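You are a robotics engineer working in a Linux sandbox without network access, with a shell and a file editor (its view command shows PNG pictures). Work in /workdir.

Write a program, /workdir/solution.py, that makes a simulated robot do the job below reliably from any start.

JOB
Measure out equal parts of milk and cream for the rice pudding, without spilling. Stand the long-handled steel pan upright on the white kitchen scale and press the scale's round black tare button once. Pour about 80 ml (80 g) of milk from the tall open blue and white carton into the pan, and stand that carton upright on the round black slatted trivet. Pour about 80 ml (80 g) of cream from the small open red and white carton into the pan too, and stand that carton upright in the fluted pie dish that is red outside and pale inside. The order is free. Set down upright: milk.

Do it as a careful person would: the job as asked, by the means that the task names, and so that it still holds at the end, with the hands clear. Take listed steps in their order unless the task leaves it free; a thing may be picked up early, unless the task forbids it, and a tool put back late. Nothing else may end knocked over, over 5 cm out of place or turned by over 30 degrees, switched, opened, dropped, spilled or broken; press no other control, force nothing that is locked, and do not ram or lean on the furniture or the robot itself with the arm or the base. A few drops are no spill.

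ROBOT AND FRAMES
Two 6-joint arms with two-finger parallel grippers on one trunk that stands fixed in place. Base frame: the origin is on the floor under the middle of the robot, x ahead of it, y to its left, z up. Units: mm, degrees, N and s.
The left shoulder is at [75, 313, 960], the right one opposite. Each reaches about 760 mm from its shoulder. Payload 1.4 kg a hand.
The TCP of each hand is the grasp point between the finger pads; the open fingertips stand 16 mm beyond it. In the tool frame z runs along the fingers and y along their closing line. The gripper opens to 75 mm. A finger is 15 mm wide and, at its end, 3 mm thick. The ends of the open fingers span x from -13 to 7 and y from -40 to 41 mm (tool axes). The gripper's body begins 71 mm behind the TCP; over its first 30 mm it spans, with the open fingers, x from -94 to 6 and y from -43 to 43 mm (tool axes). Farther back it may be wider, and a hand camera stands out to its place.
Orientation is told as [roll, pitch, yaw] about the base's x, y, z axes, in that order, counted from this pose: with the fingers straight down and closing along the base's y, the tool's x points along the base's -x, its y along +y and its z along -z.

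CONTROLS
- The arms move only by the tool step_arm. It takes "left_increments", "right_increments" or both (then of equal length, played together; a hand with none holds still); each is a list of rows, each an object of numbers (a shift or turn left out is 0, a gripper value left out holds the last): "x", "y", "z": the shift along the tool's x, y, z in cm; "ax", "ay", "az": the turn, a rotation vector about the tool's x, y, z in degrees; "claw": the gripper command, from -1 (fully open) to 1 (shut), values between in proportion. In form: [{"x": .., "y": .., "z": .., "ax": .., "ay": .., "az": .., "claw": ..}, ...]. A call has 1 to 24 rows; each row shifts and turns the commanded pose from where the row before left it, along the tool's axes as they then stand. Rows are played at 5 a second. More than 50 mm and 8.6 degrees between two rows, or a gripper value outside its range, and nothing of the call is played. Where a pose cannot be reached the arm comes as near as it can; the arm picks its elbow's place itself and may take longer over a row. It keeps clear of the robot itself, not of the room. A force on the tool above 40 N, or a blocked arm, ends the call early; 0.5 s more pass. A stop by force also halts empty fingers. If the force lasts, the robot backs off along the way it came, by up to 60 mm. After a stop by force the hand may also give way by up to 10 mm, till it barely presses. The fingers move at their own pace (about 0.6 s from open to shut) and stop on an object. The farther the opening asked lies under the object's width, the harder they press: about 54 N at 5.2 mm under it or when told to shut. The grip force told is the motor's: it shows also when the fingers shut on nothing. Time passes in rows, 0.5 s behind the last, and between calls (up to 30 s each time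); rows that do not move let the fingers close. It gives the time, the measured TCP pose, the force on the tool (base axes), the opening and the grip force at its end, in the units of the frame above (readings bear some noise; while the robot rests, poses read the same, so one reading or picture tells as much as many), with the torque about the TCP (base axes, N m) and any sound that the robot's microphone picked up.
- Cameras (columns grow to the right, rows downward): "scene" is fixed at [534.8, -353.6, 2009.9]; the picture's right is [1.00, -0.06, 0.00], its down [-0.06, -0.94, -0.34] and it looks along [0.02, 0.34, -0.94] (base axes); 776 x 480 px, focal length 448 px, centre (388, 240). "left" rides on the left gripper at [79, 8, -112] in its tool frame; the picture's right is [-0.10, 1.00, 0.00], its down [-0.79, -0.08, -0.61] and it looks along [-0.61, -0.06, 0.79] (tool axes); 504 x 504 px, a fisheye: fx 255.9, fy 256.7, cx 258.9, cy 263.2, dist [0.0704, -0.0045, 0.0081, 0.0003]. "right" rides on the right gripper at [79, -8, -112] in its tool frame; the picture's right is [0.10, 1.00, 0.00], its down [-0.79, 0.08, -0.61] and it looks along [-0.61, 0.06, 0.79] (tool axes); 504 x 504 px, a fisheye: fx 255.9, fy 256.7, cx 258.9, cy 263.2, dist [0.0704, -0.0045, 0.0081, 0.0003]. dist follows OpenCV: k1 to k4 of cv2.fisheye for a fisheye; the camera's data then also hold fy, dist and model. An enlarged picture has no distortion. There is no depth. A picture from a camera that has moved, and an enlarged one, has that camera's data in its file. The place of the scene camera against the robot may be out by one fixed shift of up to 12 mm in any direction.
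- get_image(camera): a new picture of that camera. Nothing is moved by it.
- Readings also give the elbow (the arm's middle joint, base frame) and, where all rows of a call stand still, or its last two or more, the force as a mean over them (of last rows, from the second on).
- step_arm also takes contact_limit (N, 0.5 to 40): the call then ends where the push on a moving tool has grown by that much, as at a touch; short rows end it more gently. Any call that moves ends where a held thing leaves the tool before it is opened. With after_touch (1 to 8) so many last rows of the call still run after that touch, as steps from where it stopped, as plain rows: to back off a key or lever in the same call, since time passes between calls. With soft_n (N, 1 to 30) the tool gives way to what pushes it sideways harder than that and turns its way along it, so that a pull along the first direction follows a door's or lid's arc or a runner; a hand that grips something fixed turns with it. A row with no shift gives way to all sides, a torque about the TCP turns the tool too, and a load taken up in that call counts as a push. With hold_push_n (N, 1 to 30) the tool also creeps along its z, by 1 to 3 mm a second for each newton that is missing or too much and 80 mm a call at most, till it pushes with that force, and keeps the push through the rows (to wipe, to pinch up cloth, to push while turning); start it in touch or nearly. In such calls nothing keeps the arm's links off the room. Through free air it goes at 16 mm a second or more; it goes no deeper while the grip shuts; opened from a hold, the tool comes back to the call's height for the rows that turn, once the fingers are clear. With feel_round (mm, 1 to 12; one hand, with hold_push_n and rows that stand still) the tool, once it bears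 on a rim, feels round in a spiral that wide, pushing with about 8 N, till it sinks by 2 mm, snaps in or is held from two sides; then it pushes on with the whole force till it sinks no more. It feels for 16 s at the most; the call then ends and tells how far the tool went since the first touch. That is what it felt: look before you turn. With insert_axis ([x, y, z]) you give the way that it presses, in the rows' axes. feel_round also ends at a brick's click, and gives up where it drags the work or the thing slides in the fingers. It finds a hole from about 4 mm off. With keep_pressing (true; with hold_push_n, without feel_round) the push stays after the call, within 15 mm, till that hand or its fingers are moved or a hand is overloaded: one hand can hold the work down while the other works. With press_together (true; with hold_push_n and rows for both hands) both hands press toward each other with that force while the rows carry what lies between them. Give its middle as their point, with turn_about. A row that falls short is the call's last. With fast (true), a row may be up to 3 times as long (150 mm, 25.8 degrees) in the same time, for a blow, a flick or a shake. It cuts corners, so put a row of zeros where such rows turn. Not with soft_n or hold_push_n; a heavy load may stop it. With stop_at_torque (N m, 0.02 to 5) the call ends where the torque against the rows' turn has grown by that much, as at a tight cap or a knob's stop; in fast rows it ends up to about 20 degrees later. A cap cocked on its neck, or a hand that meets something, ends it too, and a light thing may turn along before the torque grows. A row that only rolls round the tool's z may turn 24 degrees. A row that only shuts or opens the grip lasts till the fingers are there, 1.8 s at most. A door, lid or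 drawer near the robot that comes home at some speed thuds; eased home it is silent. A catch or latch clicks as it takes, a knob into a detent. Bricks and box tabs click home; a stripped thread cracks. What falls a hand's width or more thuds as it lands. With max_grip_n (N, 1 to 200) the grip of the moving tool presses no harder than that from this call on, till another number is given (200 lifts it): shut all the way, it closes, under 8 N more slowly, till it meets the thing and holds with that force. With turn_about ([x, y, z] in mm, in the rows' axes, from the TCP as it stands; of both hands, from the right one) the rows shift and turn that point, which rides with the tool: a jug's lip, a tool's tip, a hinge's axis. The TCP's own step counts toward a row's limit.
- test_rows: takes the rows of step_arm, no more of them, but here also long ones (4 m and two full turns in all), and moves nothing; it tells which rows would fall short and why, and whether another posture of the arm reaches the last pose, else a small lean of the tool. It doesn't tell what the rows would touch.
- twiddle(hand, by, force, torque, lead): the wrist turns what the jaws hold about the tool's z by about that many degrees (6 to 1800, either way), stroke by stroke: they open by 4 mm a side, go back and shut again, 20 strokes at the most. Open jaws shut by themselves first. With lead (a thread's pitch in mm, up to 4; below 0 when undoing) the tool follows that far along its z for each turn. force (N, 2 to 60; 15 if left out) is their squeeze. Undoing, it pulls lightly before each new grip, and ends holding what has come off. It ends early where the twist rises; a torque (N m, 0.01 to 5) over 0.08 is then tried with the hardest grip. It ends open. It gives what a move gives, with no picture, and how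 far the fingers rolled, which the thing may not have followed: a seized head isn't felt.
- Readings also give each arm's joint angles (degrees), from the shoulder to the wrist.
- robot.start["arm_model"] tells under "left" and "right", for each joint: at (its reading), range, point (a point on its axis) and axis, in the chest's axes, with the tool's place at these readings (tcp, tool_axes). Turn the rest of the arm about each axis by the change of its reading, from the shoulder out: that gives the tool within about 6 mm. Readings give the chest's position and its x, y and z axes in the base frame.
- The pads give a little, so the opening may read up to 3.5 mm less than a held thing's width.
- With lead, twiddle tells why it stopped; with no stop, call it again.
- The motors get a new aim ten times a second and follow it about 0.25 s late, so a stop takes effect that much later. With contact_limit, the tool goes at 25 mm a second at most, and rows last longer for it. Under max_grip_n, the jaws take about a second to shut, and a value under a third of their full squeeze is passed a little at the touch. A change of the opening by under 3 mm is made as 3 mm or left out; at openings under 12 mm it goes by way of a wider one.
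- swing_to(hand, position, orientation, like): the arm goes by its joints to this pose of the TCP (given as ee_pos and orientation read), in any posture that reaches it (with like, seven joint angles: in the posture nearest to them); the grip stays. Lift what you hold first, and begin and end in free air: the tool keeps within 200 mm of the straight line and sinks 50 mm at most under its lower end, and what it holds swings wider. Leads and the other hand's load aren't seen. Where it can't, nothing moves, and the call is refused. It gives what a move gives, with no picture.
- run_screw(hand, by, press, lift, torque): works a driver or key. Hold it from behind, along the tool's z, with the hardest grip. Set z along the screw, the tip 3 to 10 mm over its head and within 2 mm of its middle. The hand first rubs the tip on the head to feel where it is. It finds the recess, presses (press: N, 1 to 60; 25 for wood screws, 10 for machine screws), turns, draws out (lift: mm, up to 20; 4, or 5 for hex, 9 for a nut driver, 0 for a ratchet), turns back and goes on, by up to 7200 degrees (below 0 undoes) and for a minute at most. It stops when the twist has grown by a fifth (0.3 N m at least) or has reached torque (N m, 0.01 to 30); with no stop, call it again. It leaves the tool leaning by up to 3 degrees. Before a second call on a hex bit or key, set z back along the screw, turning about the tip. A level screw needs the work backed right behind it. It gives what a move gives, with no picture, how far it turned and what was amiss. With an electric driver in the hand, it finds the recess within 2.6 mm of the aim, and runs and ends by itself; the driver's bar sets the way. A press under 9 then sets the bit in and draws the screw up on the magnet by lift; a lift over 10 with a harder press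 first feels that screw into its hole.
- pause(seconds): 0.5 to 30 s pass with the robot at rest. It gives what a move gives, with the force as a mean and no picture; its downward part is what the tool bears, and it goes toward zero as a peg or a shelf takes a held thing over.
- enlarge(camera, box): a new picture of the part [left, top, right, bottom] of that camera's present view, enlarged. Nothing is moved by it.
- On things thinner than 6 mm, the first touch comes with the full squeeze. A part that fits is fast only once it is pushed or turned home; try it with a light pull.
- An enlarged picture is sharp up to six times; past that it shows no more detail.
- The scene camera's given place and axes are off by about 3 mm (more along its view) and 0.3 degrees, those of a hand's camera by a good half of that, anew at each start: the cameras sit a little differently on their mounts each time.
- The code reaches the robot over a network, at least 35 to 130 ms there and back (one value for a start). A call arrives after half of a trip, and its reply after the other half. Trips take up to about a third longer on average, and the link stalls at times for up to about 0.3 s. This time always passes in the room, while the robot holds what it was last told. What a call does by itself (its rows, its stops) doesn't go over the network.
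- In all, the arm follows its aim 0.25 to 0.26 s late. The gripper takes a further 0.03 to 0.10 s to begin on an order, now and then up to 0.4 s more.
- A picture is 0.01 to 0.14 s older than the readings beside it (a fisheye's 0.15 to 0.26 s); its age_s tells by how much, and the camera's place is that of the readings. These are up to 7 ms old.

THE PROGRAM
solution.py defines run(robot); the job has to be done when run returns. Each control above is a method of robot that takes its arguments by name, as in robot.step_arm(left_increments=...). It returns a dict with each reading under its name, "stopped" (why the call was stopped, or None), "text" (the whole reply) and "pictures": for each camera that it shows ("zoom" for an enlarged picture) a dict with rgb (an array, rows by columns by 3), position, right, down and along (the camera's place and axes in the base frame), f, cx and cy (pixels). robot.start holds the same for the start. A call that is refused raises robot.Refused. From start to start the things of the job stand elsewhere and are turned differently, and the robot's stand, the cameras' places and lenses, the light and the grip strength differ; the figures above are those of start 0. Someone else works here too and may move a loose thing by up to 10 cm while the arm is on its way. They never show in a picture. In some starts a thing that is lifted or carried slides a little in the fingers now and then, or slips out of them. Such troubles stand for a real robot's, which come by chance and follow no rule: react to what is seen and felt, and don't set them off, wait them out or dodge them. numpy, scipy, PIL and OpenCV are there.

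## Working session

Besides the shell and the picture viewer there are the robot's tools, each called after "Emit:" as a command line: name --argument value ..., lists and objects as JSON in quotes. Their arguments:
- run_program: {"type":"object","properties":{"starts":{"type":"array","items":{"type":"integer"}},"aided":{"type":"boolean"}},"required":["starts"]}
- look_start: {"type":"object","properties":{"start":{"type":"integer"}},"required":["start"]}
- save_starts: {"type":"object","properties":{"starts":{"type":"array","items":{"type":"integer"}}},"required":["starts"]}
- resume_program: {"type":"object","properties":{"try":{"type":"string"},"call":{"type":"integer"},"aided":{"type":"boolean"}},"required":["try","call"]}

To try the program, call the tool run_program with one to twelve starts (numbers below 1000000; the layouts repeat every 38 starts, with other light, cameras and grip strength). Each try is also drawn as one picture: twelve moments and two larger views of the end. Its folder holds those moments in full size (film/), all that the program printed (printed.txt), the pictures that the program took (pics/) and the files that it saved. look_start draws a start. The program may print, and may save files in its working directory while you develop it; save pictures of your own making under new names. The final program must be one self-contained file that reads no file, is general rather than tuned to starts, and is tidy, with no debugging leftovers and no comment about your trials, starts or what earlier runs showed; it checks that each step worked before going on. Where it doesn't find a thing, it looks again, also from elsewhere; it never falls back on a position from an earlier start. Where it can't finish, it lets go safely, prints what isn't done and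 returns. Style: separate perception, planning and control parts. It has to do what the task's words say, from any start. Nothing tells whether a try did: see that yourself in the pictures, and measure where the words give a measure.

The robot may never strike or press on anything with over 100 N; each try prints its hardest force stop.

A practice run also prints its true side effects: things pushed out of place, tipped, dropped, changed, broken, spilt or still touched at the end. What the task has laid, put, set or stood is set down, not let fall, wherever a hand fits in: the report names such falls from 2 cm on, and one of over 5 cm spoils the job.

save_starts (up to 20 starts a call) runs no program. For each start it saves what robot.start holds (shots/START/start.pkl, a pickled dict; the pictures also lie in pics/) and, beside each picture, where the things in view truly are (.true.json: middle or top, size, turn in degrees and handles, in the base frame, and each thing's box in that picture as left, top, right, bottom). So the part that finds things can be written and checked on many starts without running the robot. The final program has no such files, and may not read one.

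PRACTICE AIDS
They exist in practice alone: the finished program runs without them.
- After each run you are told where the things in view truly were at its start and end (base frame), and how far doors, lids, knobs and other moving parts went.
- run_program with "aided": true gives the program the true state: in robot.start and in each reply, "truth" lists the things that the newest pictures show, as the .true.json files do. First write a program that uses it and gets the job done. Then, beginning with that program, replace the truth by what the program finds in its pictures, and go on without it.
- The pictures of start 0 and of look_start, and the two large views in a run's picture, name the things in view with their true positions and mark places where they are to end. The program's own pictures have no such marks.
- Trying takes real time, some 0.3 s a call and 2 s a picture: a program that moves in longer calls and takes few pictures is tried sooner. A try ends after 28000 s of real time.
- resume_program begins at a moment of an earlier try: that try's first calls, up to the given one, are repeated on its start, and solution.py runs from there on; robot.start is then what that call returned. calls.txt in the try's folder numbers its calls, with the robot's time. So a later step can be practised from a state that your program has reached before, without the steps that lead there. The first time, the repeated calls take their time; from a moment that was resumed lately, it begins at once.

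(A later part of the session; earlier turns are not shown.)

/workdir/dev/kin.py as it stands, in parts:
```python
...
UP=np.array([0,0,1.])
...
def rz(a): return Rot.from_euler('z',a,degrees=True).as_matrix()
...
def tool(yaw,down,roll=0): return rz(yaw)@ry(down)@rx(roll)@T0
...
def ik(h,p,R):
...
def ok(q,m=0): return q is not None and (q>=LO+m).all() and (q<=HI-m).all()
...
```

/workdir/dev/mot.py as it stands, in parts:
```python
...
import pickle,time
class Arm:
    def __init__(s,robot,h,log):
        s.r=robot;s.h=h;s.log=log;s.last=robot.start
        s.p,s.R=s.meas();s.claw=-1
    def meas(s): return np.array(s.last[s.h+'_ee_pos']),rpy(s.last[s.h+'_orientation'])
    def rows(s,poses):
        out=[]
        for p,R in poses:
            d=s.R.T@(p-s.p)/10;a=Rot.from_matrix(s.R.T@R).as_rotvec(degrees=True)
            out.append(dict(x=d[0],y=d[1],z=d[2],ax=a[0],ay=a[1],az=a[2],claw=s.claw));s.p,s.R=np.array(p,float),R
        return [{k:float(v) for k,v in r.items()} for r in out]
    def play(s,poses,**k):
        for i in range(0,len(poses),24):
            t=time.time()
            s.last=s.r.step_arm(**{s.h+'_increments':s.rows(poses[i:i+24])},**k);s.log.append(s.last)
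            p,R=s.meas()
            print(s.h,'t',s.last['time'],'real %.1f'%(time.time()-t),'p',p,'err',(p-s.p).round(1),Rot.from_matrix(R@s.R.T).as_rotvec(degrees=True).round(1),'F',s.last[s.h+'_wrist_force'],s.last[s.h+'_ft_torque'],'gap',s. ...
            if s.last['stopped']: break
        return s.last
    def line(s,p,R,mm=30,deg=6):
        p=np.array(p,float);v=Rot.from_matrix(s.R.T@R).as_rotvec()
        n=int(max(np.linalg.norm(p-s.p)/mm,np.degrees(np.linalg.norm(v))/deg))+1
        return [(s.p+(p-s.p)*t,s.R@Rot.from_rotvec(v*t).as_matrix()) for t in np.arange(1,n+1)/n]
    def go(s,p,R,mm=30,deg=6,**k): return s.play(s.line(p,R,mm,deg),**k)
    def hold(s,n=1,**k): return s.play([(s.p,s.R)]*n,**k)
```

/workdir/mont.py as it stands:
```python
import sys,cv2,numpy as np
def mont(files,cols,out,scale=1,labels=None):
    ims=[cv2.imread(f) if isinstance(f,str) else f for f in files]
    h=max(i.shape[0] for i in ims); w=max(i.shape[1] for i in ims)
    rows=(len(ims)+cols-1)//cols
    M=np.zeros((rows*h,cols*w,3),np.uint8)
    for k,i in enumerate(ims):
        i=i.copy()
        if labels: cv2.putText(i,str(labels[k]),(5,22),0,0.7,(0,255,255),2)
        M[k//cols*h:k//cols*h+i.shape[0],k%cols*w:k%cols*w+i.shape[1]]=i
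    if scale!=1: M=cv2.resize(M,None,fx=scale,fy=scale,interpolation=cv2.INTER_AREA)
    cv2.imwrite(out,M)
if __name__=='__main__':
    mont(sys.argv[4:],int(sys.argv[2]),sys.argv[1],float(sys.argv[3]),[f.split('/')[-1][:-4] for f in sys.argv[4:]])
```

View /workdir/v/a.png

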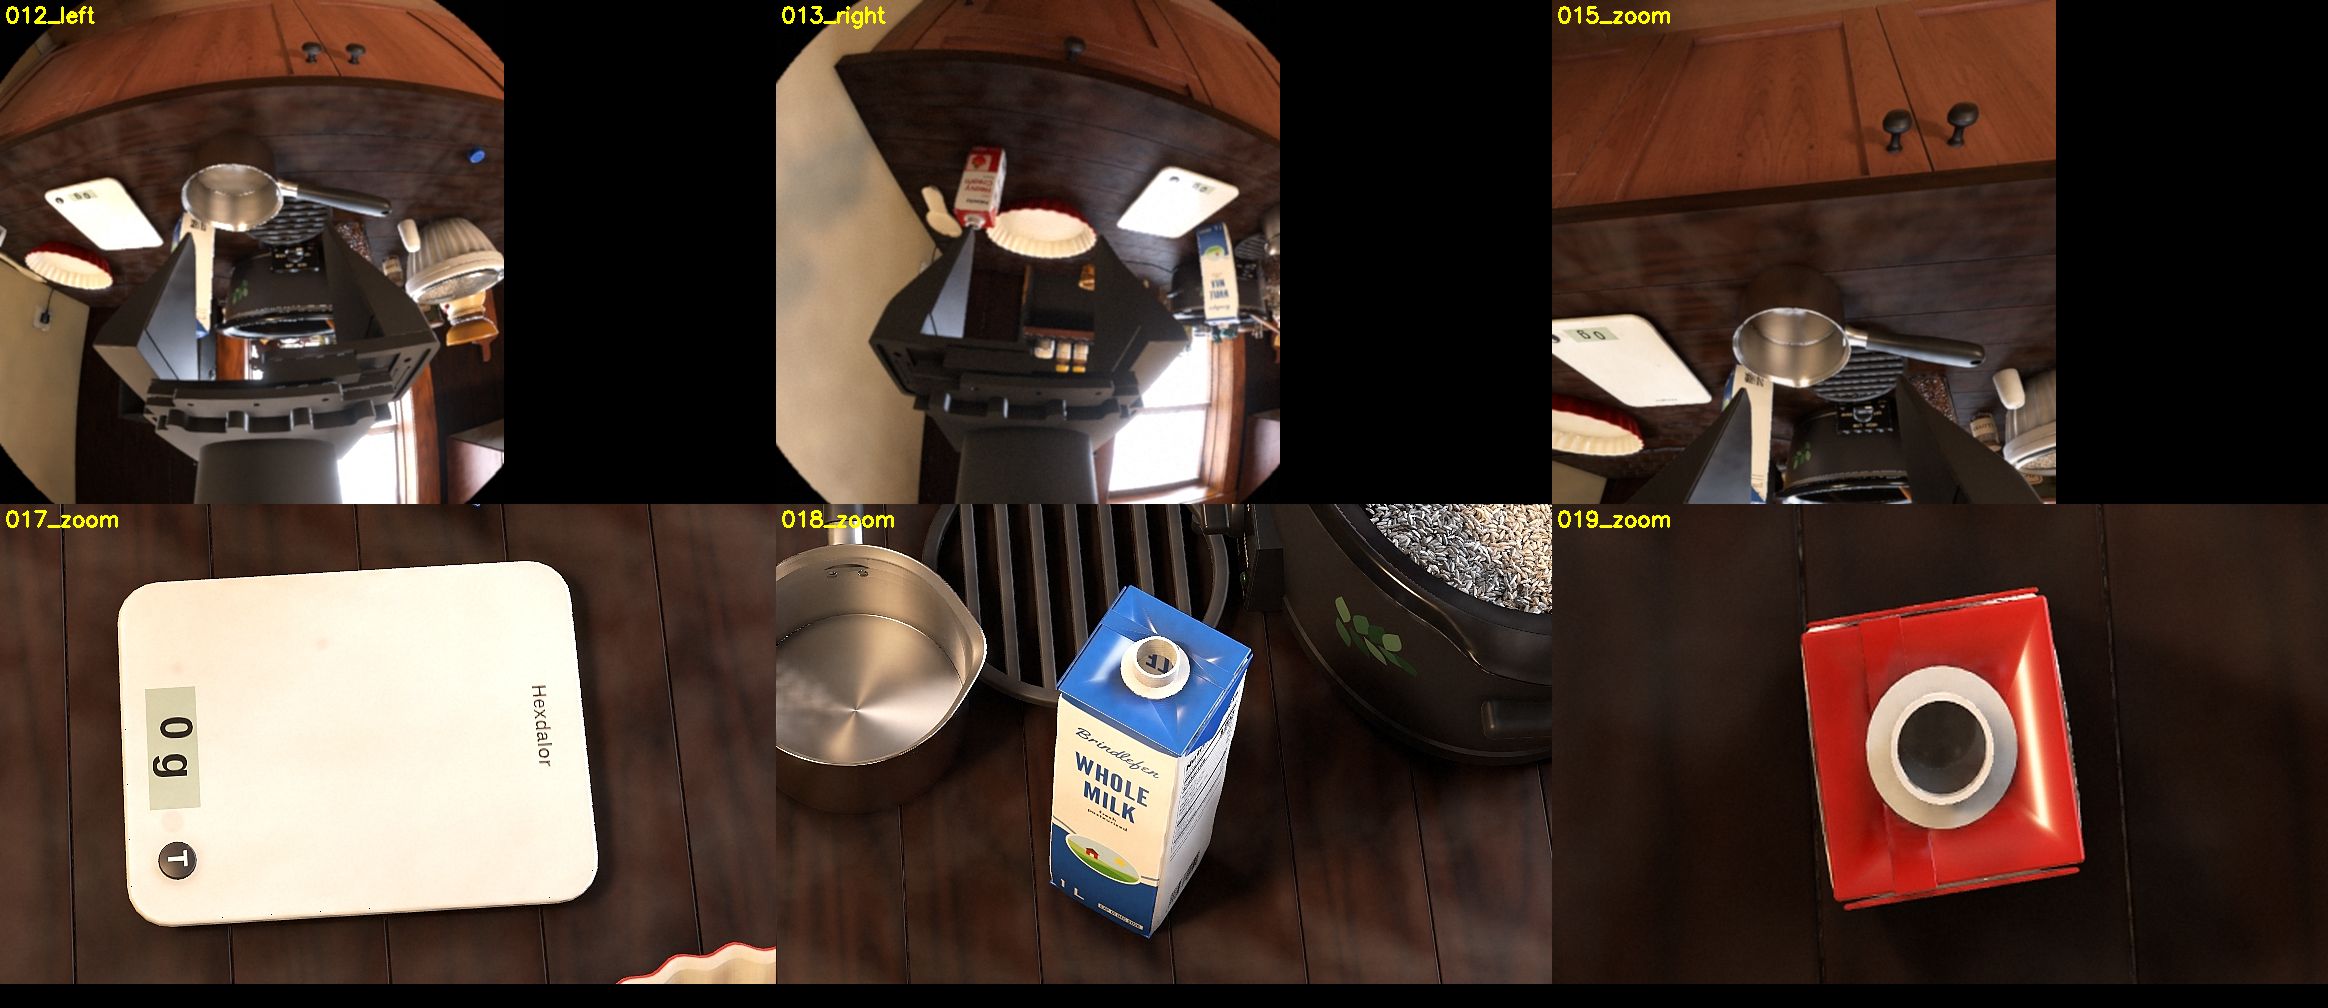

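```bash
cd /workdir; cat > solution.py <<'E'
import sys,pickle,numpy as np
def run(robot):
    log={}
    T=robot.start['truth']
    T=T if isinstance(T,list) else T
    print(type(T),str(T)[:1500])
    P=robot.start['pictures']['scene']
    for t in T:
        if t['name'] in ['milk pan','kitchen scale','milk carton','trivet','heavy cream carton','pie dish']:
            d=np.array(t['centre'])-P['position'];z=d@P['along'];u=P['cx']+P['f']*(d@P['right'])/z;v=P['cy']+P['f']*(d@P['down'])/z
            r=P['f']/z*max(t['size'])*0.62
            b=[max(0,u-r),max(0,v-r*.8),min(776,u+r),min(480,v+r*.8)]
            log[t['name']]=(t,robot.enlarge(camera='scene',box=[int(x) for x in b])['pictures']['zoom'])
    pickle.dump(log,open('log.pkl','wb'))
E
```

```text
(no output)
```

Emit:
run_program --starts '[7,13,9,2]' --aided true

```text
start 7: the program ran to its end; ended at 1 s after 6 calls; force stops 0; side effects: none; picture: runs/004_start7/film.png
truly, at the start (base frame, mm): milk pan middle [532.0, 365.0, 949.0], turned 88.0 degrees; kitchen scale pan top [688.0, -20.0, 918.0], turned -90.0 degrees; kitchen scale tare button middle [584.0, -75.0, 919.0], slid to -0.0 (shut 0.0, open 2.0); milk carton middle [628.0, 127.0, 1016.0], turned -157.0 degrees; trivet middle [715.0, 330.0, 909.0], turned -90.0 degrees; heavy cream carton middle [525.0, -182.0, 966.0], turned -172.0 degrees; pie dish middle [740.0, -309.0, 922.0], turned -87.0 degrees; lid middle [550.0, 650.0, 905.0], turned -90.0 degrees; lid middle [550.0, 750.0, 905.0], turned -90.0 degrees; dish cupboard drawer middle [696.0, -276.0, 779.0], slid to -0.0 (shut 0.0, open 465.0); kitchen scale middle [670.0, -20.0, 909.0], turned -90.0 degrees; left pantry cupboard door middle [501.0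, 648.0, 510.0], turned to 0.0 degrees (shut 0.0, open 108.0)
truly, at the end (base frame, mm): milk pan middle [532.0, 365.0, 949.0], turned 88.0 degrees; kitchen scale pan top [688.0, -20.0, 918.0], turned -90.0 degrees; kitchen scale tare button middle [584.0, -75.0, 919.0], slid to -0.0 (shut 0.0, open 2.0); milk carton middle [628.0, 127.0, 1016.0], turned -157.0 degrees; trivet middle [715.0, 330.0, 909.0], turned -90.0 degrees; heavy cream carton middle [525.0, -182.0, 966.0], turned -172.0 degrees; pie dish middle [740.0, -309.0, 922.0], turned -87.0 degrees; lid middle [550.0, 650.0, 905.0], turned -90.0 degrees; lid middle [550.0, 750.0, 905.0], turned -90.0 degrees; dish cupboard drawer middle [696.0, -276.0, 779.0], slid to -0.0 (shut 0.0, open 465.0); kitchen scale middle [670.0, -20.0, 909.0], turned -90.0 degrees; left pantry cupboard door middle [501.0, 648.0, 510.0], turned to 0.0 degrees (shut 0.0, open 108.0)
truly, parts that move: kitchen scale tare button slides from 0 (shut) to 2 (open) mm: -0 at the start, -0 to -0 on the way, -0 at the end; dish cupboard drawer slides from 0 (shut) to 465 (open) mm: -0 at the start, -0 to -0 on the way, -0 at the end; left pantry cupboard door turns from 0 (shut) to 108 (open) degrees: 0 at the start, 0 to 0 on the way, 0 at the end
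<class 'list'> [{'name': 'milk pan', 'centre': [532.0, 365.0, 949.0], 'size': [288.0, 145.0, 98.0], 'yaw': 88.0, 'tilt': 0, 'foot_top_z': [900.0, 998.0], 'handles': [[532.0, 450.0, 976.0]]}, {'name': 'kitchen scale pan', 'top': [688.0, -20.0, 918.0], 'size': [146.0, 140.0], 'yaw': -90.0}, {'name': 'kitchen scale tare button', 'centre': [584.0, -75.0, 919.0], 'handles': [[584.0, -75.0, 921.0]], 'moves': 'slides', 'axis': [0.0, 0.0, -1.0], 'now': -0.0, 'shut_open': [0.0, 2.0]}, {'name': 'milk carton', 'centre': [628.0, 127.0, 1016.0], 'size': [69.0, 69.0, 233.0], 'yaw': -157.0, 'tilt': 0, 'foot_top_z': [900.0, 1133.0]}, {'name': 'trivet', 'centre': [715.0, 330.0, 909.0], 'size': [180.0, 180.0, 18.0], 'yaw': -90.0, 'tilt': 0, 'foot_top_z': [900.0, 918.0]}, {'name': 'heavy cream carton', 'centre': [525.0, -182.0, 966.0], 'size': [57.0, 57.0, 133.0], 'yaw': -172.0, 'tilt': 0, 'foot_top_z': [900.0, 1033.0]}, {'name': 'pie dish', 'centre': [740.0, -309.0, 922.0], 'size': [252.0, 254.0, 45.0], 'yaw': -87.0, 'tilt': 0, 'foot_top_z': [900.0, 945.0]}, {'name': 'lid', 'centre': [550.0, 650.0, 905.0], 'size': [27.0, 27.0, 11.0], 'yaw': -90.0, 'tilt': 0, 'foot_top_z': [900.0, 911.0]}, {'name': 'lid', 'centre': [550.0, 750.0, 905.0], 'size': [27.0, 27.0, 11.0], 'yaw': -90.0, 'tilt': 0, 'foot_top_z': [900.0, 911.0]}, {'name': 'dish cupboard drawer', 'centre': [696.0, -276.0, 779.0], 'handles': [[468.0, -276.0, 796.0]], 'moves': 'slides', 'axis': [-1.0, 0.0, 0.0], 'now': -0.0, 'shut_open': [0.0, 465.0]}, {'

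start 13: the program ran to its end; ended at 0 s after 6 calls; force stops 0; side effects: none; picture: runs/004_start13/film.png
truly, at the start (base frame, mm): milk pan middle [483.0, 325.0, 949.0], turned 90.0 degrees; kitchen scale pan top [588.0, -20.0, 918.0], turned -90.0 degrees; kitchen scale tare button middle [484.0, -75.0, 919.0], slid to -0.0 (shut 0.0, open 2.0); milk carton middle [625.0, 137.0, 1016.0], turned -66.0 degrees; trivet middle [615.0, 330.0, 909.0], turned -90.0 degrees; heavy cream carton middle [526.0, -268.0, 966.0], turned -119.0 degrees; pie dish middle [735.0, -296.0, 922.0], turned -95.0 degrees; lid middle [450.0, 750.0, 905.0], turned -90.0 degrees; dish cupboard drawer middle [596.0, -276.0, 779.0], slid to -0.0 (shut 0.0, open 465.0); salt shaker middle [666.0, 606.0, 935.0], turned -90.0 degrees; kitchen scale middle [570.0, -20.0, 909.0], turned -90.0 degrees; cinnamon sugar jar middle [694.0, 470.0, 981.0], turned -90.0 degrees; left pantry cupboard door middle [401.0, 648.0, 510.0], turned to 0.0 degrees (shut 0.0, open 108.0); slow cooker dial middle [703.0, 350.0, 943.0], turned to 0.0 degrees (shut 0.0, open 180.0); mixing bowl middle [711.0, 726.0, 974.0], turned -90.0 degrees; mesh strainer middle [670.0, 759.0, 1018.0], turned -38.0 degrees
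truly, at the end (base frame, mm): milk pan middle [483.0, 325.0, 949.0], turned 90.0 degrees; kitchen scale pan top [588.0, -20.0, 918.0], turned -90.0 degrees; kitchen scale tare button middle [484.0, -75.0, 919.0], slid to -0.0 (shut 0.0, open 2.0); milk carton middle [625.0, 137.0, 1016.0], turned -66.0 degrees; trivet middle [615.0, 330.0, 909.0], turned -90.0 degrees; heavy cream carton middle [526.0, -268.0, 966.0], turned -119.0 degrees; pie dish middle [735.0, -296.0, 922.0], turned -95.0 degrees; lid middle [450.0, 750.0, 905.0], turned -90.0 degrees; dish cupboard drawer middle [596.0, -276.0, 779.0], slid to -0.0 (shut 0.0, open 465.0); salt shaker middle [666.0, 606.0, 935.0], turned -90.0 degrees; kitchen scale middle [570.0, -20.0, 909.0], turned -90.0 degrees; cinnamon sugar jar middle [694.0, 470.0, 981.0], turned -90.0 degrees; left pantry cupboard door middle [401.0, 648.0, 510.0], turned to 0.0 degrees (shut 0.0, open 108.0); slow cooker dial middle [703.0, 350.0, 943.0], turned to 0.0 degrees (shut 0.0, open 180.0); mixing bowl middle [711.0, 726.0, 974.0], turned -90.0 degrees; mesh strainer middle [670.0, 759.0, 1018.0], turned -38.0 degrees
truly, parts that move: kitchen scale tare button slides from 0 (shut) to 2 (open) mm: -0 at the start, -0 to -0 on the way, -0 at the end; dish cupboard drawer slides from 0 (shut) to 465 (open) mm: -0 at the start, -0 to -0 on the way, -0 at the end; left pantry cupboard door turns from 0 (shut) to 108 (open) degrees: 0 at the start, 0 to 0 on the way, 0 at the end; slow cooker dial turns from 0 (shut) to 180 (open) degrees: 0 at the start, 0 to 0 on the way, 0 at the end
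<class 'list'> [{'name': 'milk pan', 'centre': [483.0, 325.0, 949.0], 'size': [288.0, 145.0, 98.0], 'yaw': 90.0, 'tilt': 0, 'foot_top_z': [900.0, 998.0], 'handles': [[480.0, 410.0, 976.0]]}, {'name': 'kitchen scale pan', 'top': [588.0, -20.0, 918.0], 'size': [146.0, 140.0], 'yaw': -90.0}, {'name': 'kitchen scale tare button', 'centre': [484.0, -75.0, 919.0], 'handles': [[484.0, -75.0, 921.0]], 'moves': 'slides', 'axis': [0.0, 0.0, -1.0], 'now': -0.0, 'shut_open': [0.0, 2.0]}, {'name': 'milk carton', 'centre': [625.0, 137.0, 1016.0], 'size': [69.0, 69.0, 233.0], 'yaw': -66.0, 'tilt': 0, 'foot_top_z': [900.0, 1133.0]}, {'name': 'trivet', 'centre': [615.0, 330.0, 909.0], 'size': [180.0, 180.0, 18.0], 'yaw': -90.0, 'tilt': 0, 'foot_top_z': [900.0, 918.0]}, {'name': 'heavy cream carton', 'centre': [526.0, -268.0, 966.0], 'size': [57.0, 57.0, 133.0], 'yaw': -119.0, 'tilt': 0, 'foot_top_z': [900.0, 1033.0]}, {'name': 'pie dish', 'centre': [735.0, -296.0, 922.0], 'size': [252.0, 254.0, 45.0], 'yaw': -95.0, 'tilt': 0, 'foot_top_z': [900.0, 945.0]}, {'name': 'lid', 'centre': [450.0, 750.0, 905.0], 'size': [27.0, 27.0, 11.0], 'yaw': -90.0, 'tilt': 0, 'foot_top_z': [900.0, 911.0]}, {'name': 'dish cupboard drawer', 'centre': [596.0, -276.0, 779.0], 'handles': [[368.0, -276.0, 796.0]], 'moves': 'slides', 'axis': [-1.0, 0.0, 0.0], 'now': -0.0, 'shut_open': [0.0, 465.0]}, {'name': 'salt shaker', 'centre': [666.0, 606.0, 935.0], 'size': [38.0, 38.0, 70.0], 'yaw': -90.0, 'tilt': 0, 'foot_top_z': [900.0, 970.

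start 9: the program ran to its end; ended at 0 s after 6 calls; force stops 0; side effects: none; picture: runs/004_start9/film.png
truly, at the start (base frame, mm): milk pan middle [483.0, 325.0, 949.0], turned 90.0 degrees; kitchen scale pan top [588.0, -20.0, 918.0], turned -90.0 degrees; kitchen scale tare button middle [484.0, -75.0, 919.0], slid to -0.0 (shut 0.0, open 2.0); milk carton middle [646.0, 140.0, 1016.0], turned -172.0 degrees; trivet middle [615.0, 330.0, 909.0], turned -90.0 degrees; heavy cream carton middle [472.0, -341.0, 966.0], turned -95.0 degrees; pie dish middle [746.0, -279.0, 922.0], turned 84.0 degrees; lid middle [450.0, 750.0, 905.0], turned -90.0 degrees; dish cupboard drawer middle [596.0, -276.0, 779.0], slid to -0.0 (shut 0.0, open 465.0); salt shaker middle [666.0, 606.0, 935.0], turned -90.0 degrees; kitchen scale middle [570.0, -20.0, 909.0], turned -90.0 degrees; cinnamon sugar jar middle [694.0, 470.0, 981.0], turned -90.0 degrees; left pantry cupboard door middle [401.0, 648.0, 510.0], turned to 0.0 degrees (shut 0.0, open 108.0); slow cooker dial middle [703.0, 350.0, 943.0], turned to 0.0 degrees (shut 0.0, open 180.0); mixing bowl middle [711.0, 726.0, 974.0], turned -90.0 degrees; mesh strainer middle [670.0, 759.0, 1018.0], turned -38.0 degrees
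truly, at the end (base frame, mm): milk pan middle [483.0, 325.0, 949.0], turned 90.0 degrees; kitchen scale pan top [588.0, -20.0, 918.0], turned -90.0 degrees; kitchen scale tare button middle [484.0, -75.0, 919.0], slid to -0.0 (shut 0.0, open 2.0); milk carton middle [646.0, 140.0, 1016.0], turned -172.0 degrees; trivet middle [615.0, 330.0, 909.0], turned -90.0 degrees; heavy cream carton middle [472.0, -341.0, 966.0], turned -95.0 degrees; pie dish middle [746.0, -279.0, 922.0], turned 84.0 degrees; lid middle [450.0, 750.0, 905.0], turned -90.0 degrees; dish cupboard drawer middle [596.0, -276.0, 779.0], slid to -0.0 (shut 0.0, open 465.0); salt shaker middle [666.0, 606.0, 935.0], turned -90.0 degrees; kitchen scale middle [570.0, -20.0, 909.0], turned -90.0 degrees; cinnamon sugar jar middle [694.0, 470.0, 981.0], turned -90.0 degrees; left pantry cupboard door middle [401.0, 648.0, 510.0], turned to 0.0 degrees (shut 0.0, open 108.0); slow cooker dial middle [703.0, 350.0, 943.0], turned to 0.0 degrees (shut 0.0, open 180.0); mixing bowl middle [711.0, 726.0, 974.0], turned -90.0 degrees; mesh strainer middle [670.0, 759.0, 1018.0], turned -38.0 degrees
truly, parts that move: kitchen scale tare button slides from 0 (shut) to 2 (open) mm: -0 at the start, -0 to -0 on the way, -0 at the end; dish cupboard drawer slides from 0 (shut) to 465 (open) mm: -0 at the start, -0 to -0 on the way, -0 at the end; left pantry cupboard door turns from 0 (shut) to 108 (open) degrees: 0 at the start, 0 to 0 on the way, 0 at the end; slow cooker dial turns from 0 (shut) to 180 (open) degrees: 0 at the start, 0 to 0 on the way, 0 at the end
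<class 'list'> [{'name': 'milk pan', 'centre': [483.0, 325.0, 949.0], 'size': [288.0, 145.0, 98.0], 'yaw': 90.0, 'tilt': 0, 'foot_top_z': [900.0, 998.0], 'handles': [[480.0, 410.0, 976.0]]}, {'name': 'kitchen scale pan', 'top': [588.0, -20.0, 918.0], 'size': [146.0, 140.0], 'yaw': -90.0}, {'name': 'kitchen scale tare button', 'centre': [484.0, -75.0, 919.0], 'handles': [[484.0, -75.0, 921.0]], 'moves': 'slides', 'axis': [0.0, 0.0, -1.0], 'now': -0.0, 'shut_open': [0.0, 2.0]}, {'name': 'milk carton', 'centre': [646.0, 140.0, 1016.0], 'size': [69.0, 69.0, 233.0], 'yaw': -172.0, 'tilt': 0, 'foot_top_z': [900.0, 1133.0]}, {'name': 'trivet', 'centre': [615.0, 330.0, 909.0], 'size': [180.0, 180.0, 18.0], 'yaw': -90.0, 'tilt': 0, 'foot_top_z': [900.0, 918.0]}, {'name': 'heavy cream carton', 'centre': [472.0, -341.0, 966.0], 'size': [57.0, 57.0, 133.0], 'yaw': -95.0, 'tilt': 0, 'foot_top_z': [900.0, 1033.0]}, {'name': 'pie dish', 'centre': [746.0, -279.0, 922.0], 'size': [252.0, 254.0, 45.0], 'yaw': 84.0, 'tilt': 0, 'foot_top_z': [900.0, 945.0]}, {'name': 'lid', 'centre': [450.0, 750.0, 905.0], 'size': [27.0, 27.0, 11.0], 'yaw': -90.0, 'tilt': 0, 'foot_top_z': [900.0, 911.0]}, {'name': 'dish cupboard drawer', 'centre': [596.0, -276.0, 779.0], 'handles': [[368.0, -276.0, 796.0]], 'moves': 'slides', 'axis': [-1.0, 0.0, 0.0], 'now': -0.0, 'shut_open': [0.0, 465.0]}, {'name': 'salt shaker', 'centre': [666.0, 606.0, 935.0], 'size': [38.0, 38.0, 70.0], 'yaw': -90.0, 'tilt': 0, 'foot_top_z': [900.0, 970.0

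start 2: the program ran to its end; ended at 1 s after 6 calls; force stops 0; side effects: none; picture: runs/004_start2/film.png
truly, at the start (base frame, mm): milk pan middle [483.0, 325.0, 949.0], turned 90.0 degrees; kitchen scale pan top [588.0, -20.0, 918.0], turned -90.0 degrees; kitchen scale tare button middle [484.0, -75.0, 919.0], slid to -0.0 (shut 0.0, open 2.0); milk carton middle [625.0, 149.0, 1016.0], turned 65.0 degrees; trivet middle [615.0, 330.0, 909.0], turned -90.0 degrees; heavy cream carton middle [487.0, -363.0, 966.0], turned -158.0 degrees; pie dish middle [717.0, -275.0, 922.0], turned 97.0 degrees; lid middle [450.0, 750.0, 905.0], turned -90.0 degrees; dish cupboard drawer middle [596.0, -276.0, 779.0], slid to -0.0 (shut 0.0, open 465.0); salt shaker middle [666.0, 606.0, 935.0], turned -90.0 degrees; kitchen scale middle [570.0, -20.0, 909.0], turned -90.0 degrees; cinnamon sugar jar middle [694.0, 470.0, 981.0], turned -90.0 degrees; left pantry cupboard door middle [401.0, 648.0, 510.0], turned to 0.0 degrees (shut 0.0, open 108.0); slow cooker dial middle [703.0, 350.0, 943.0], turned to 0.0 degrees (shut 0.0, open 180.0); mixing bowl middle [711.0, 726.0, 974.0], turned -90.0 degrees; mesh strainer middle [670.0, 759.0, 1018.0], turned -38.0 degrees
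truly, at the end (base frame, mm): milk pan middle [483.0, 325.0, 949.0], turned 90.0 degrees; kitchen scale pan top [588.0, -20.0, 918.0], turned -90.0 degrees; kitchen scale tare button middle [484.0, -75.0, 919.0], slid to -0.0 (shut 0.0, open 2.0); milk carton middle [625.0, 149.0, 1016.0], turned 65.0 degrees; trivet middle [615.0, 330.0, 909.0], turned -90.0 degrees; heavy cream carton middle [487.0, -363.0, 966.0], turned -158.0 degrees; pie dish middle [717.0, -275.0, 922.0], turned 97.0 degrees; lid middle [450.0, 750.0, 905.0], turned -90.0 degrees; dish cupboard drawer middle [596.0, -276.0, 779.0], slid to -0.0 (shut 0.0, open 465.0); salt shaker middle [666.0, 606.0, 935.0], turned -90.0 degrees; kitchen scale middle [570.0, -20.0, 909.0], turned -90.0 degrees; cinnamon sugar jar middle [694.0, 470.0, 981.0], turned -90.0 degrees; left pantry cupboard door middle [401.0, 648.0, 510.0], turned to 0.0 degrees (shut 0.0, open 108.0); slow cooker dial middle [703.0, 350.0, 943.0], turned to 0.0 degrees (shut 0.0, open 180.0); mixing bowl middle [711.0, 726.0, 974.0], turned -90.0 degrees; mesh strainer middle [670.0, 759.0, 1018.0], turned -38.0 degrees
truly, parts that move: kitchen scale tare button slides from 0 (shut) to 2 (open) mm: -0 at the start, -0 to -0 on the way, -0 at the end; dish cupboard drawer slides from 0 (shut) to 465 (open) mm: -0 at the start, -0 to -0 on the way, -0 at the end; left pantry cupboard door turns from 0 (shut) to 108 (open) degrees: 0 at the start, 0 to 0 on the way, 0 at the end; slow cooker dial turns from 0 (shut) to 180 (open) degrees: 0 at the start, 0 to 0 on the way, 0 at the end
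<class 'list'> [{'name': 'milk pan', 'centre': [483.0, 325.0, 949.0], 'size': [288.0, 145.0, 98.0], 'yaw': 90.0, 'tilt': 0, 'foot_top_z': [900.0, 998.0], 'handles': [[480.0, 410.0, 976.0]]}, {'name': 'kitchen scale pan', 'top': [588.0, -20.0, 918.0], 'size': [146.0, 140.0], 'yaw': -90.0}, {'name': 'kitchen scale tare button', 'centre': [484.0, -75.0, 919.0], 'handles': [[484.0, -75.0, 921.0]], 'moves': 'slides', 'axis': [0.0, 0.0, -1.0], 'now': -0.0, 'shut_open': [0.0, 2.0]}, {'name': 'milk carton', 'centre': [625.0, 149.0, 1016.0], 'size': [69.0, 69.0, 233.0], 'yaw': 65.0, 'tilt': 0, 'foot_top_z': [900.0, 1133.0]}, {'name': 'trivet', 'centre': [615.0, 330.0, 909.0], 'size': [180.0, 180.0, 18.0], 'yaw': -90.0, 'tilt': 0, 'foot_top_z': [900.0, 918.0]}, {'name': 'heavy cream carton', 'centre': [487.0, -363.0, 966.0], 'size': [57.0, 57.0, 133.0], 'yaw': -158.0, 'tilt': 0, 'foot_top_z': [900.0, 1033.0]}, {'name': 'pie dish', 'centre': [717.0, -275.0, 922.0], 'size': [252.0, 254.0, 45.0], 'yaw': 97.0, 'tilt': 0, 'foot_top_z': [900.0, 945.0]}, {'name': 'lid', 'centre': [450.0, 750.0, 905.0], 'size': [27.0, 27.0, 11.0], 'yaw': -90.0, 'tilt': 0, 'foot_top_z': [900.0, 911.0]}, {'name': 'dish cupboard drawer', 'centre': [596.0, -276.0, 779.0], 'handles': [[368.0, -276.0, 796.0]], 'moves': 'slides', 'axis': [-1.0, 0.0, 0.0], 'now': -0.0, 'shut_open': [0.0, 465.0]}, {'name': 'salt shaker', 'centre': [666.0, 606.0, 935.0], 'size': [38.0, 38.0, 70.0], 'yaw': -90.0, 'tilt': 0, 'foot_top_z': [900.0, 970.0]
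```

```bash
cd /workdir; python3 -c "
import pickle
from mont import *
ims=[]
for n,ss in [('milk pan',[7,13,9]),('trivet',[13]),('pie dish',[7]),('heavy cream carton',[2])]:
    for s in ss:
        ims.append(pickle.load(open(f'runs/004_start{s}/log.pkl','rb'))[n][1]['rgb'][:,60:716,::-1])
ims=[(255*(i/255.)**0.7).astype('uint8') for i in ims]
mont(ims,3,'v/a.png',0.9)
"
```

```text
(no output)
```

View /workdir/v/a.png

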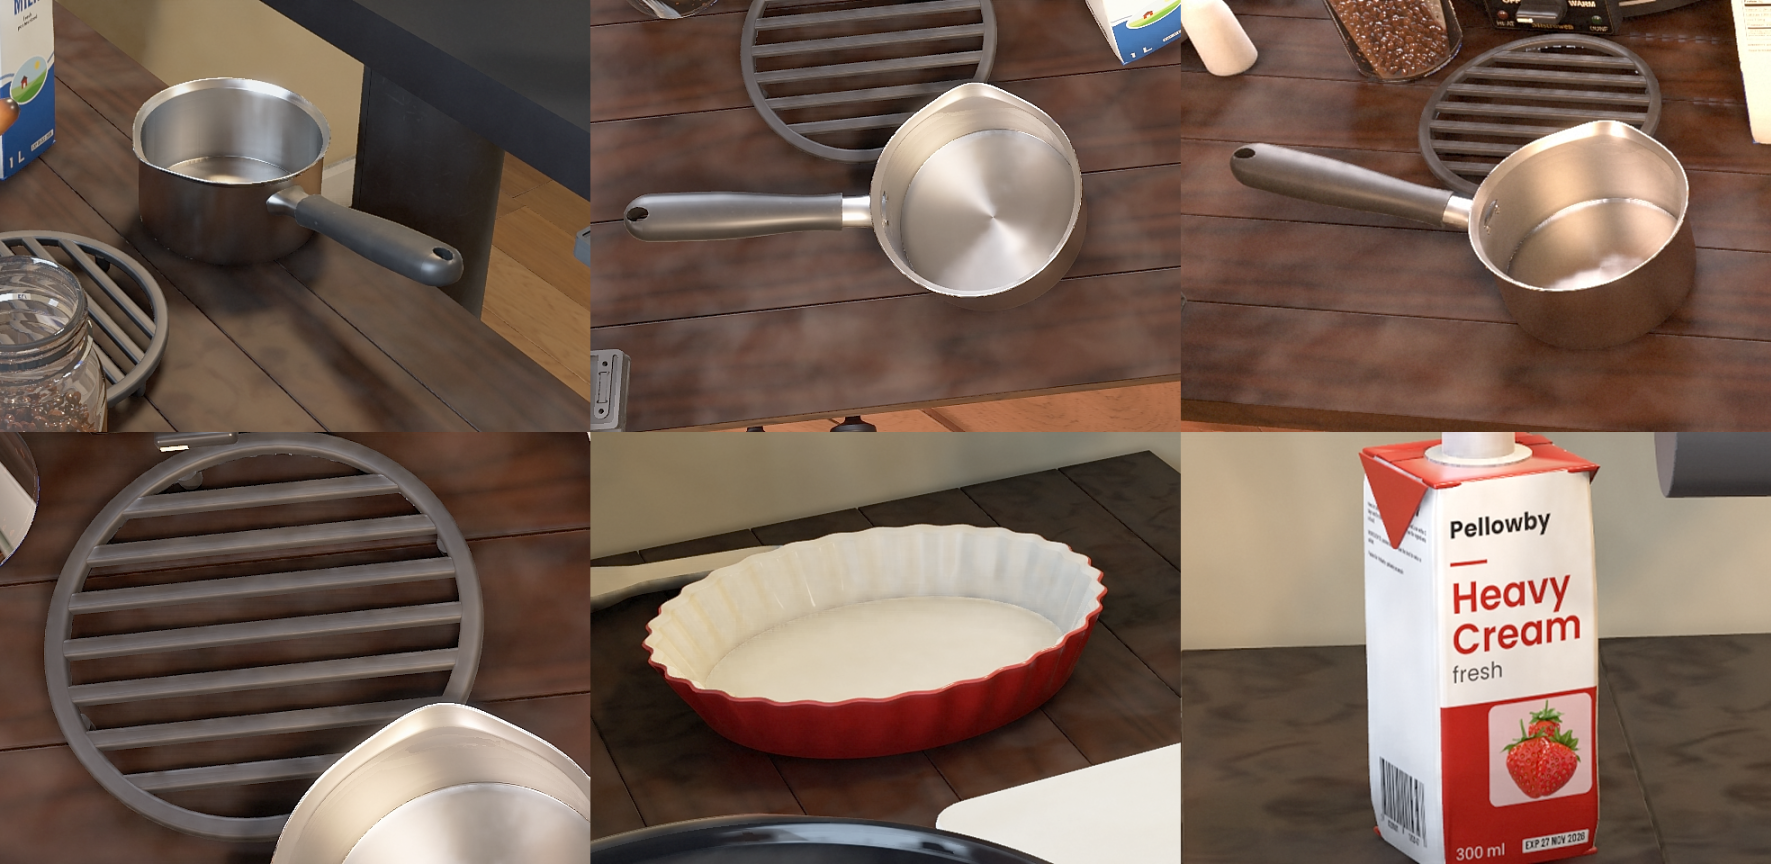

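```bash
cd /workdir; cat > dev/cam.py <<'E'
import numpy as np,cv2
from kin import *
class View:
    def __init__(s,P):
        s.rgb=P['rgb'];s.pos=np.array(P['position'],float)
        s.R=Rot.from_matrix(np.array([P['right'],P['down'],P['along']]).T).as_matrix()
        s.f=np.array([P['f'],P.get('fy',P['f'])]);s.c=np.array([P['cx'],P['cy']]);s.dist=P.get('dist')
    def pix(s,C):
        if s.dist is None: return C[...,:2]/np.maximum(C[...,2:],1e-3)*s.f+s.c-.5
        r=np.hypot(C[...,0],C[...,1])+1e-9;t=np.arctan2(r,C[...,2]);k=s.dist;t2=t*t
        return C[...,:2]*(t*(1+t2*(k[0]+t2*(k[1]+t2*(k[2]+t2*k[3]))))/r)[...,None]*s.f+s.c-.5
    def proj(s,X): return s.pix((np.asarray(X,float)-s.pos)@s.R)
    def plane(s,o,ex,ey,nx,ny):
        g=np.asarray(o,float)+np.arange(nx)[None,:,None]*np.array(ex)+np.arange(ny)[:,None,None]*np.array(ey)
        m=s.proj(g).astype('float32');return cv2.remap(s.rgb,m[...,0],m[...,1],cv2.INTER_LINEAR)
E
cat > meas.py <<'E'
import sys;sys.path.insert(0,'dev')
from cam import *
import pickle
from mont import mont
def grid(im,k,step=20):
    im=(255*(im/255.)**0.75).astype('uint8')[...,::-1].copy();h,w=im.shape[:2]
    for i in range(-300,301,step):
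        c=(0,255,255) if i==0 else (0,200,0)
        for j in range(-300,301,step): cv2.drawMarker(im,(int(w/2+i*k),int(h/2+j*k)),c if j else (0,255,255),0,5,1)
    return im
def top(s,n,z,k,w,h):
    t,P=pickle.load(open(f'runs/004_start{s}/log.pkl','rb'))[n];v=View(P);c=np.array(t['centre']);c[2]=z
    R=rz(t['yaw']);ex=R[:,0]/k;ey=-R[:,1]/k
    return grid(v.plane(c-ex*w/2-ey*h/2,ex,ey,w,h),k)
def side(s,n,k,w,h,a=0,off=0):
    t,P=pickle.load(open(f'runs/004_start{s}/log.pkl','rb'))[n];v=View(P);c=np.array(t['centre'])
    R=rz(t['yaw']+a);ex=R[:,0]/k;ey=-UP/k;c=c+R[:,1]*off
    return grid(v.plane(c-ex*w/2-ey*h/2,ex,ey,w,h),k)
if __name__=='__main__':
    mont([top(13,'milk pan',976,2,640,480),top(13,'kitchen scale',918,2,640,480),top(13,'trivet',918,2,640,480),top(13,'pie dish',945,1.7,640,480),top(13,'milk carton',1118,4,640,480),top(13,'heavy cream carton',1020,4,640,480)],3,'v/a.png')
E
python3 meas.py
```

```text
(no output)
```

View /workdir/v/a.png

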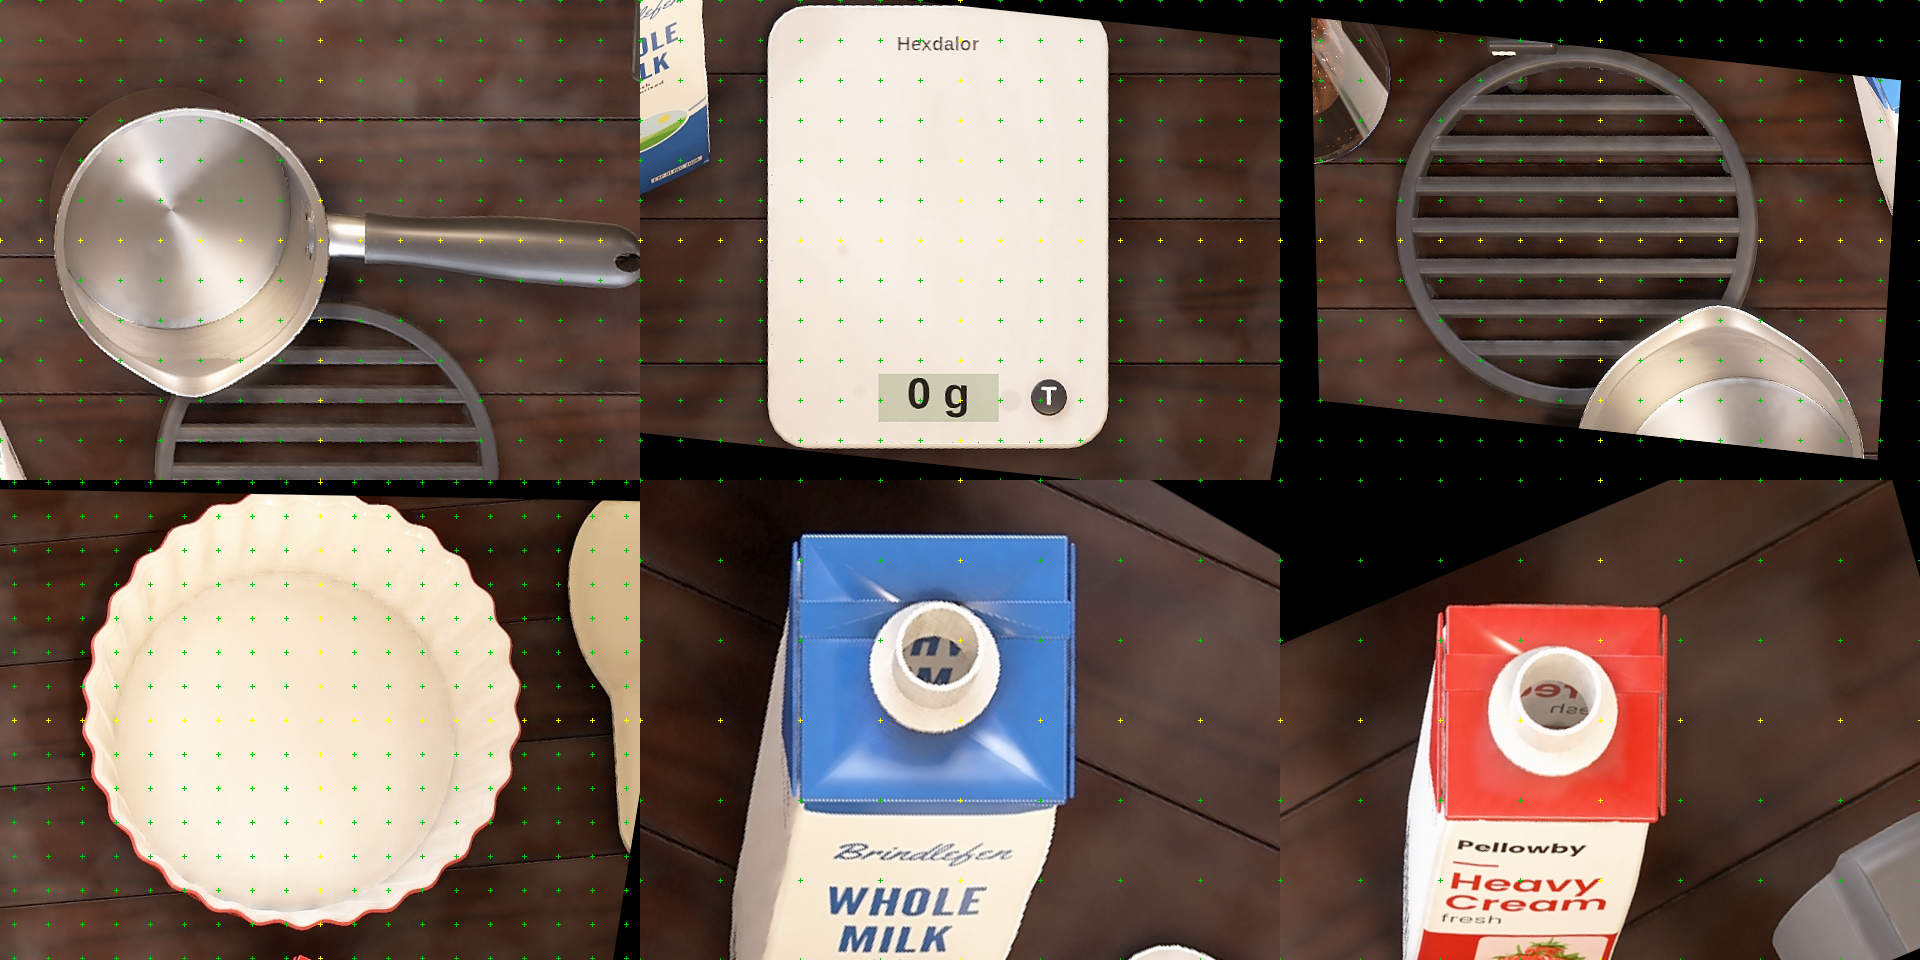

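```bash
cd /workdir; python3 -c "
from meas import *
a=[side(2,'milk carton',3,330,760,0,33),side(2,'milk carton',3,330,760,90,-33),side(9,'milk carton',3,330,760,90,-33),side(7,'milk carton',3,330,760,0,-33),side(2,'heavy cream carton',4,330,760,0,-27)]
mont(a,5,'v/a.png')
mont([side(9,'milk pan',2.5,820,330,0,3),side(7,'milk pan',2.5,820,330,0,3)],2,'v/b.png')
mont(['v/a.png','v/b.png'],1,'v/c.png')
i=cv2.imread('v/c.png');cv2.imwrite('v/c.png',i[:1090])
"
```

```text
(no output)
```

View /workdir/v/c.png

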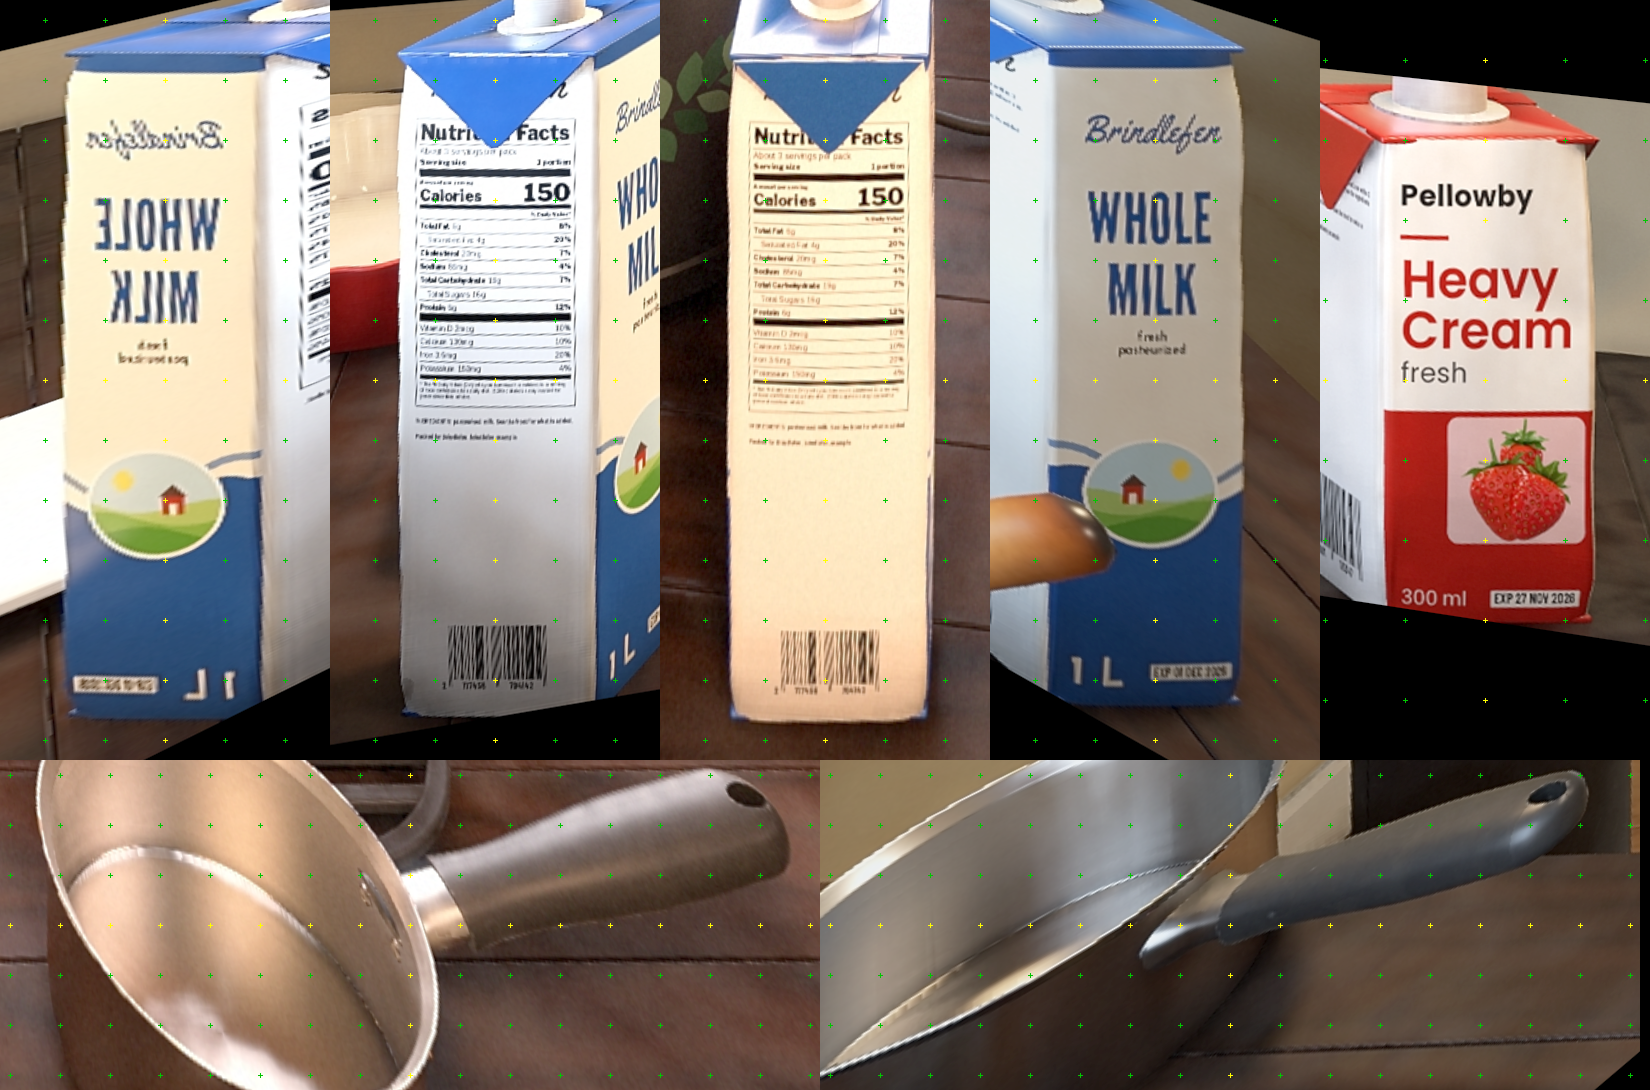

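```bash
cd /workdir
sed -i 's/^            print(s.h,/            if s.verbose: print(s.h,/; s/^class Arm:/class Arm:\n    verbose=True/' dev/mot.py
cat > solution.py <<'E'
import sys; sys.path.insert(0,'/workdir/dev')
from mot import *
def run(robot):
    log=[];pics=[]
    Arm.verbose=False
    L=Arm(robot,'left',log);R=Arm(robot,'right',log)
    for A in (L,R):
        A.go(A.p+[0,0,max(0,1010-A.p[2])],A.R)
    L.go([330,300,1150],tool(0,55));R.go([330,-300,1150],tool(0,55))
    for A,s in ((L,1),(R,-1)):
        for p,o in [([330,300,1150],(0,55)),([330,300,1150],(-25,55)),([330,300,1150],(25,55)),([330,300,1150],(0,55)),([330,300,1150],(0,55,30)),([330,300,1150],(0,55,-30)),([330,300,1150],(0,55)),([330,300,1150],(0,40)),([330,300,1080],(0,70)),([330,300,1200],(0,45)),
                ([330,150,1150],(-20,55)),([430,200,1200],(-20,45)),([500,220,1230],(-20,35)),([380,100,1100],(-10,55)),([380,100,1100],(-40,35)),([300,130,1050],(0,25)),([300,130,1100],(-30,35,60)),([300,130,1100],(-30,35,100)),([330,300,1150],(0,55))]:
            p=np.array(p)*[1,s,1];o=np.array(list(o)+[0])[:3]*[s,1,s]
            if not ok(ik(A.h,p,tool(*o))): print('skip',p,o);continue
            A.go(p,tool(*o));A.hold(1)
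            r=robot.get_image(camera=A.h)
            pics.append((A.h,A.last,r,(A.p,A.R)))
    print(r.keys())
    pickle.dump((robot.start,pics),open('log.pkl','wb'))
E
```

```text
(no output)
```

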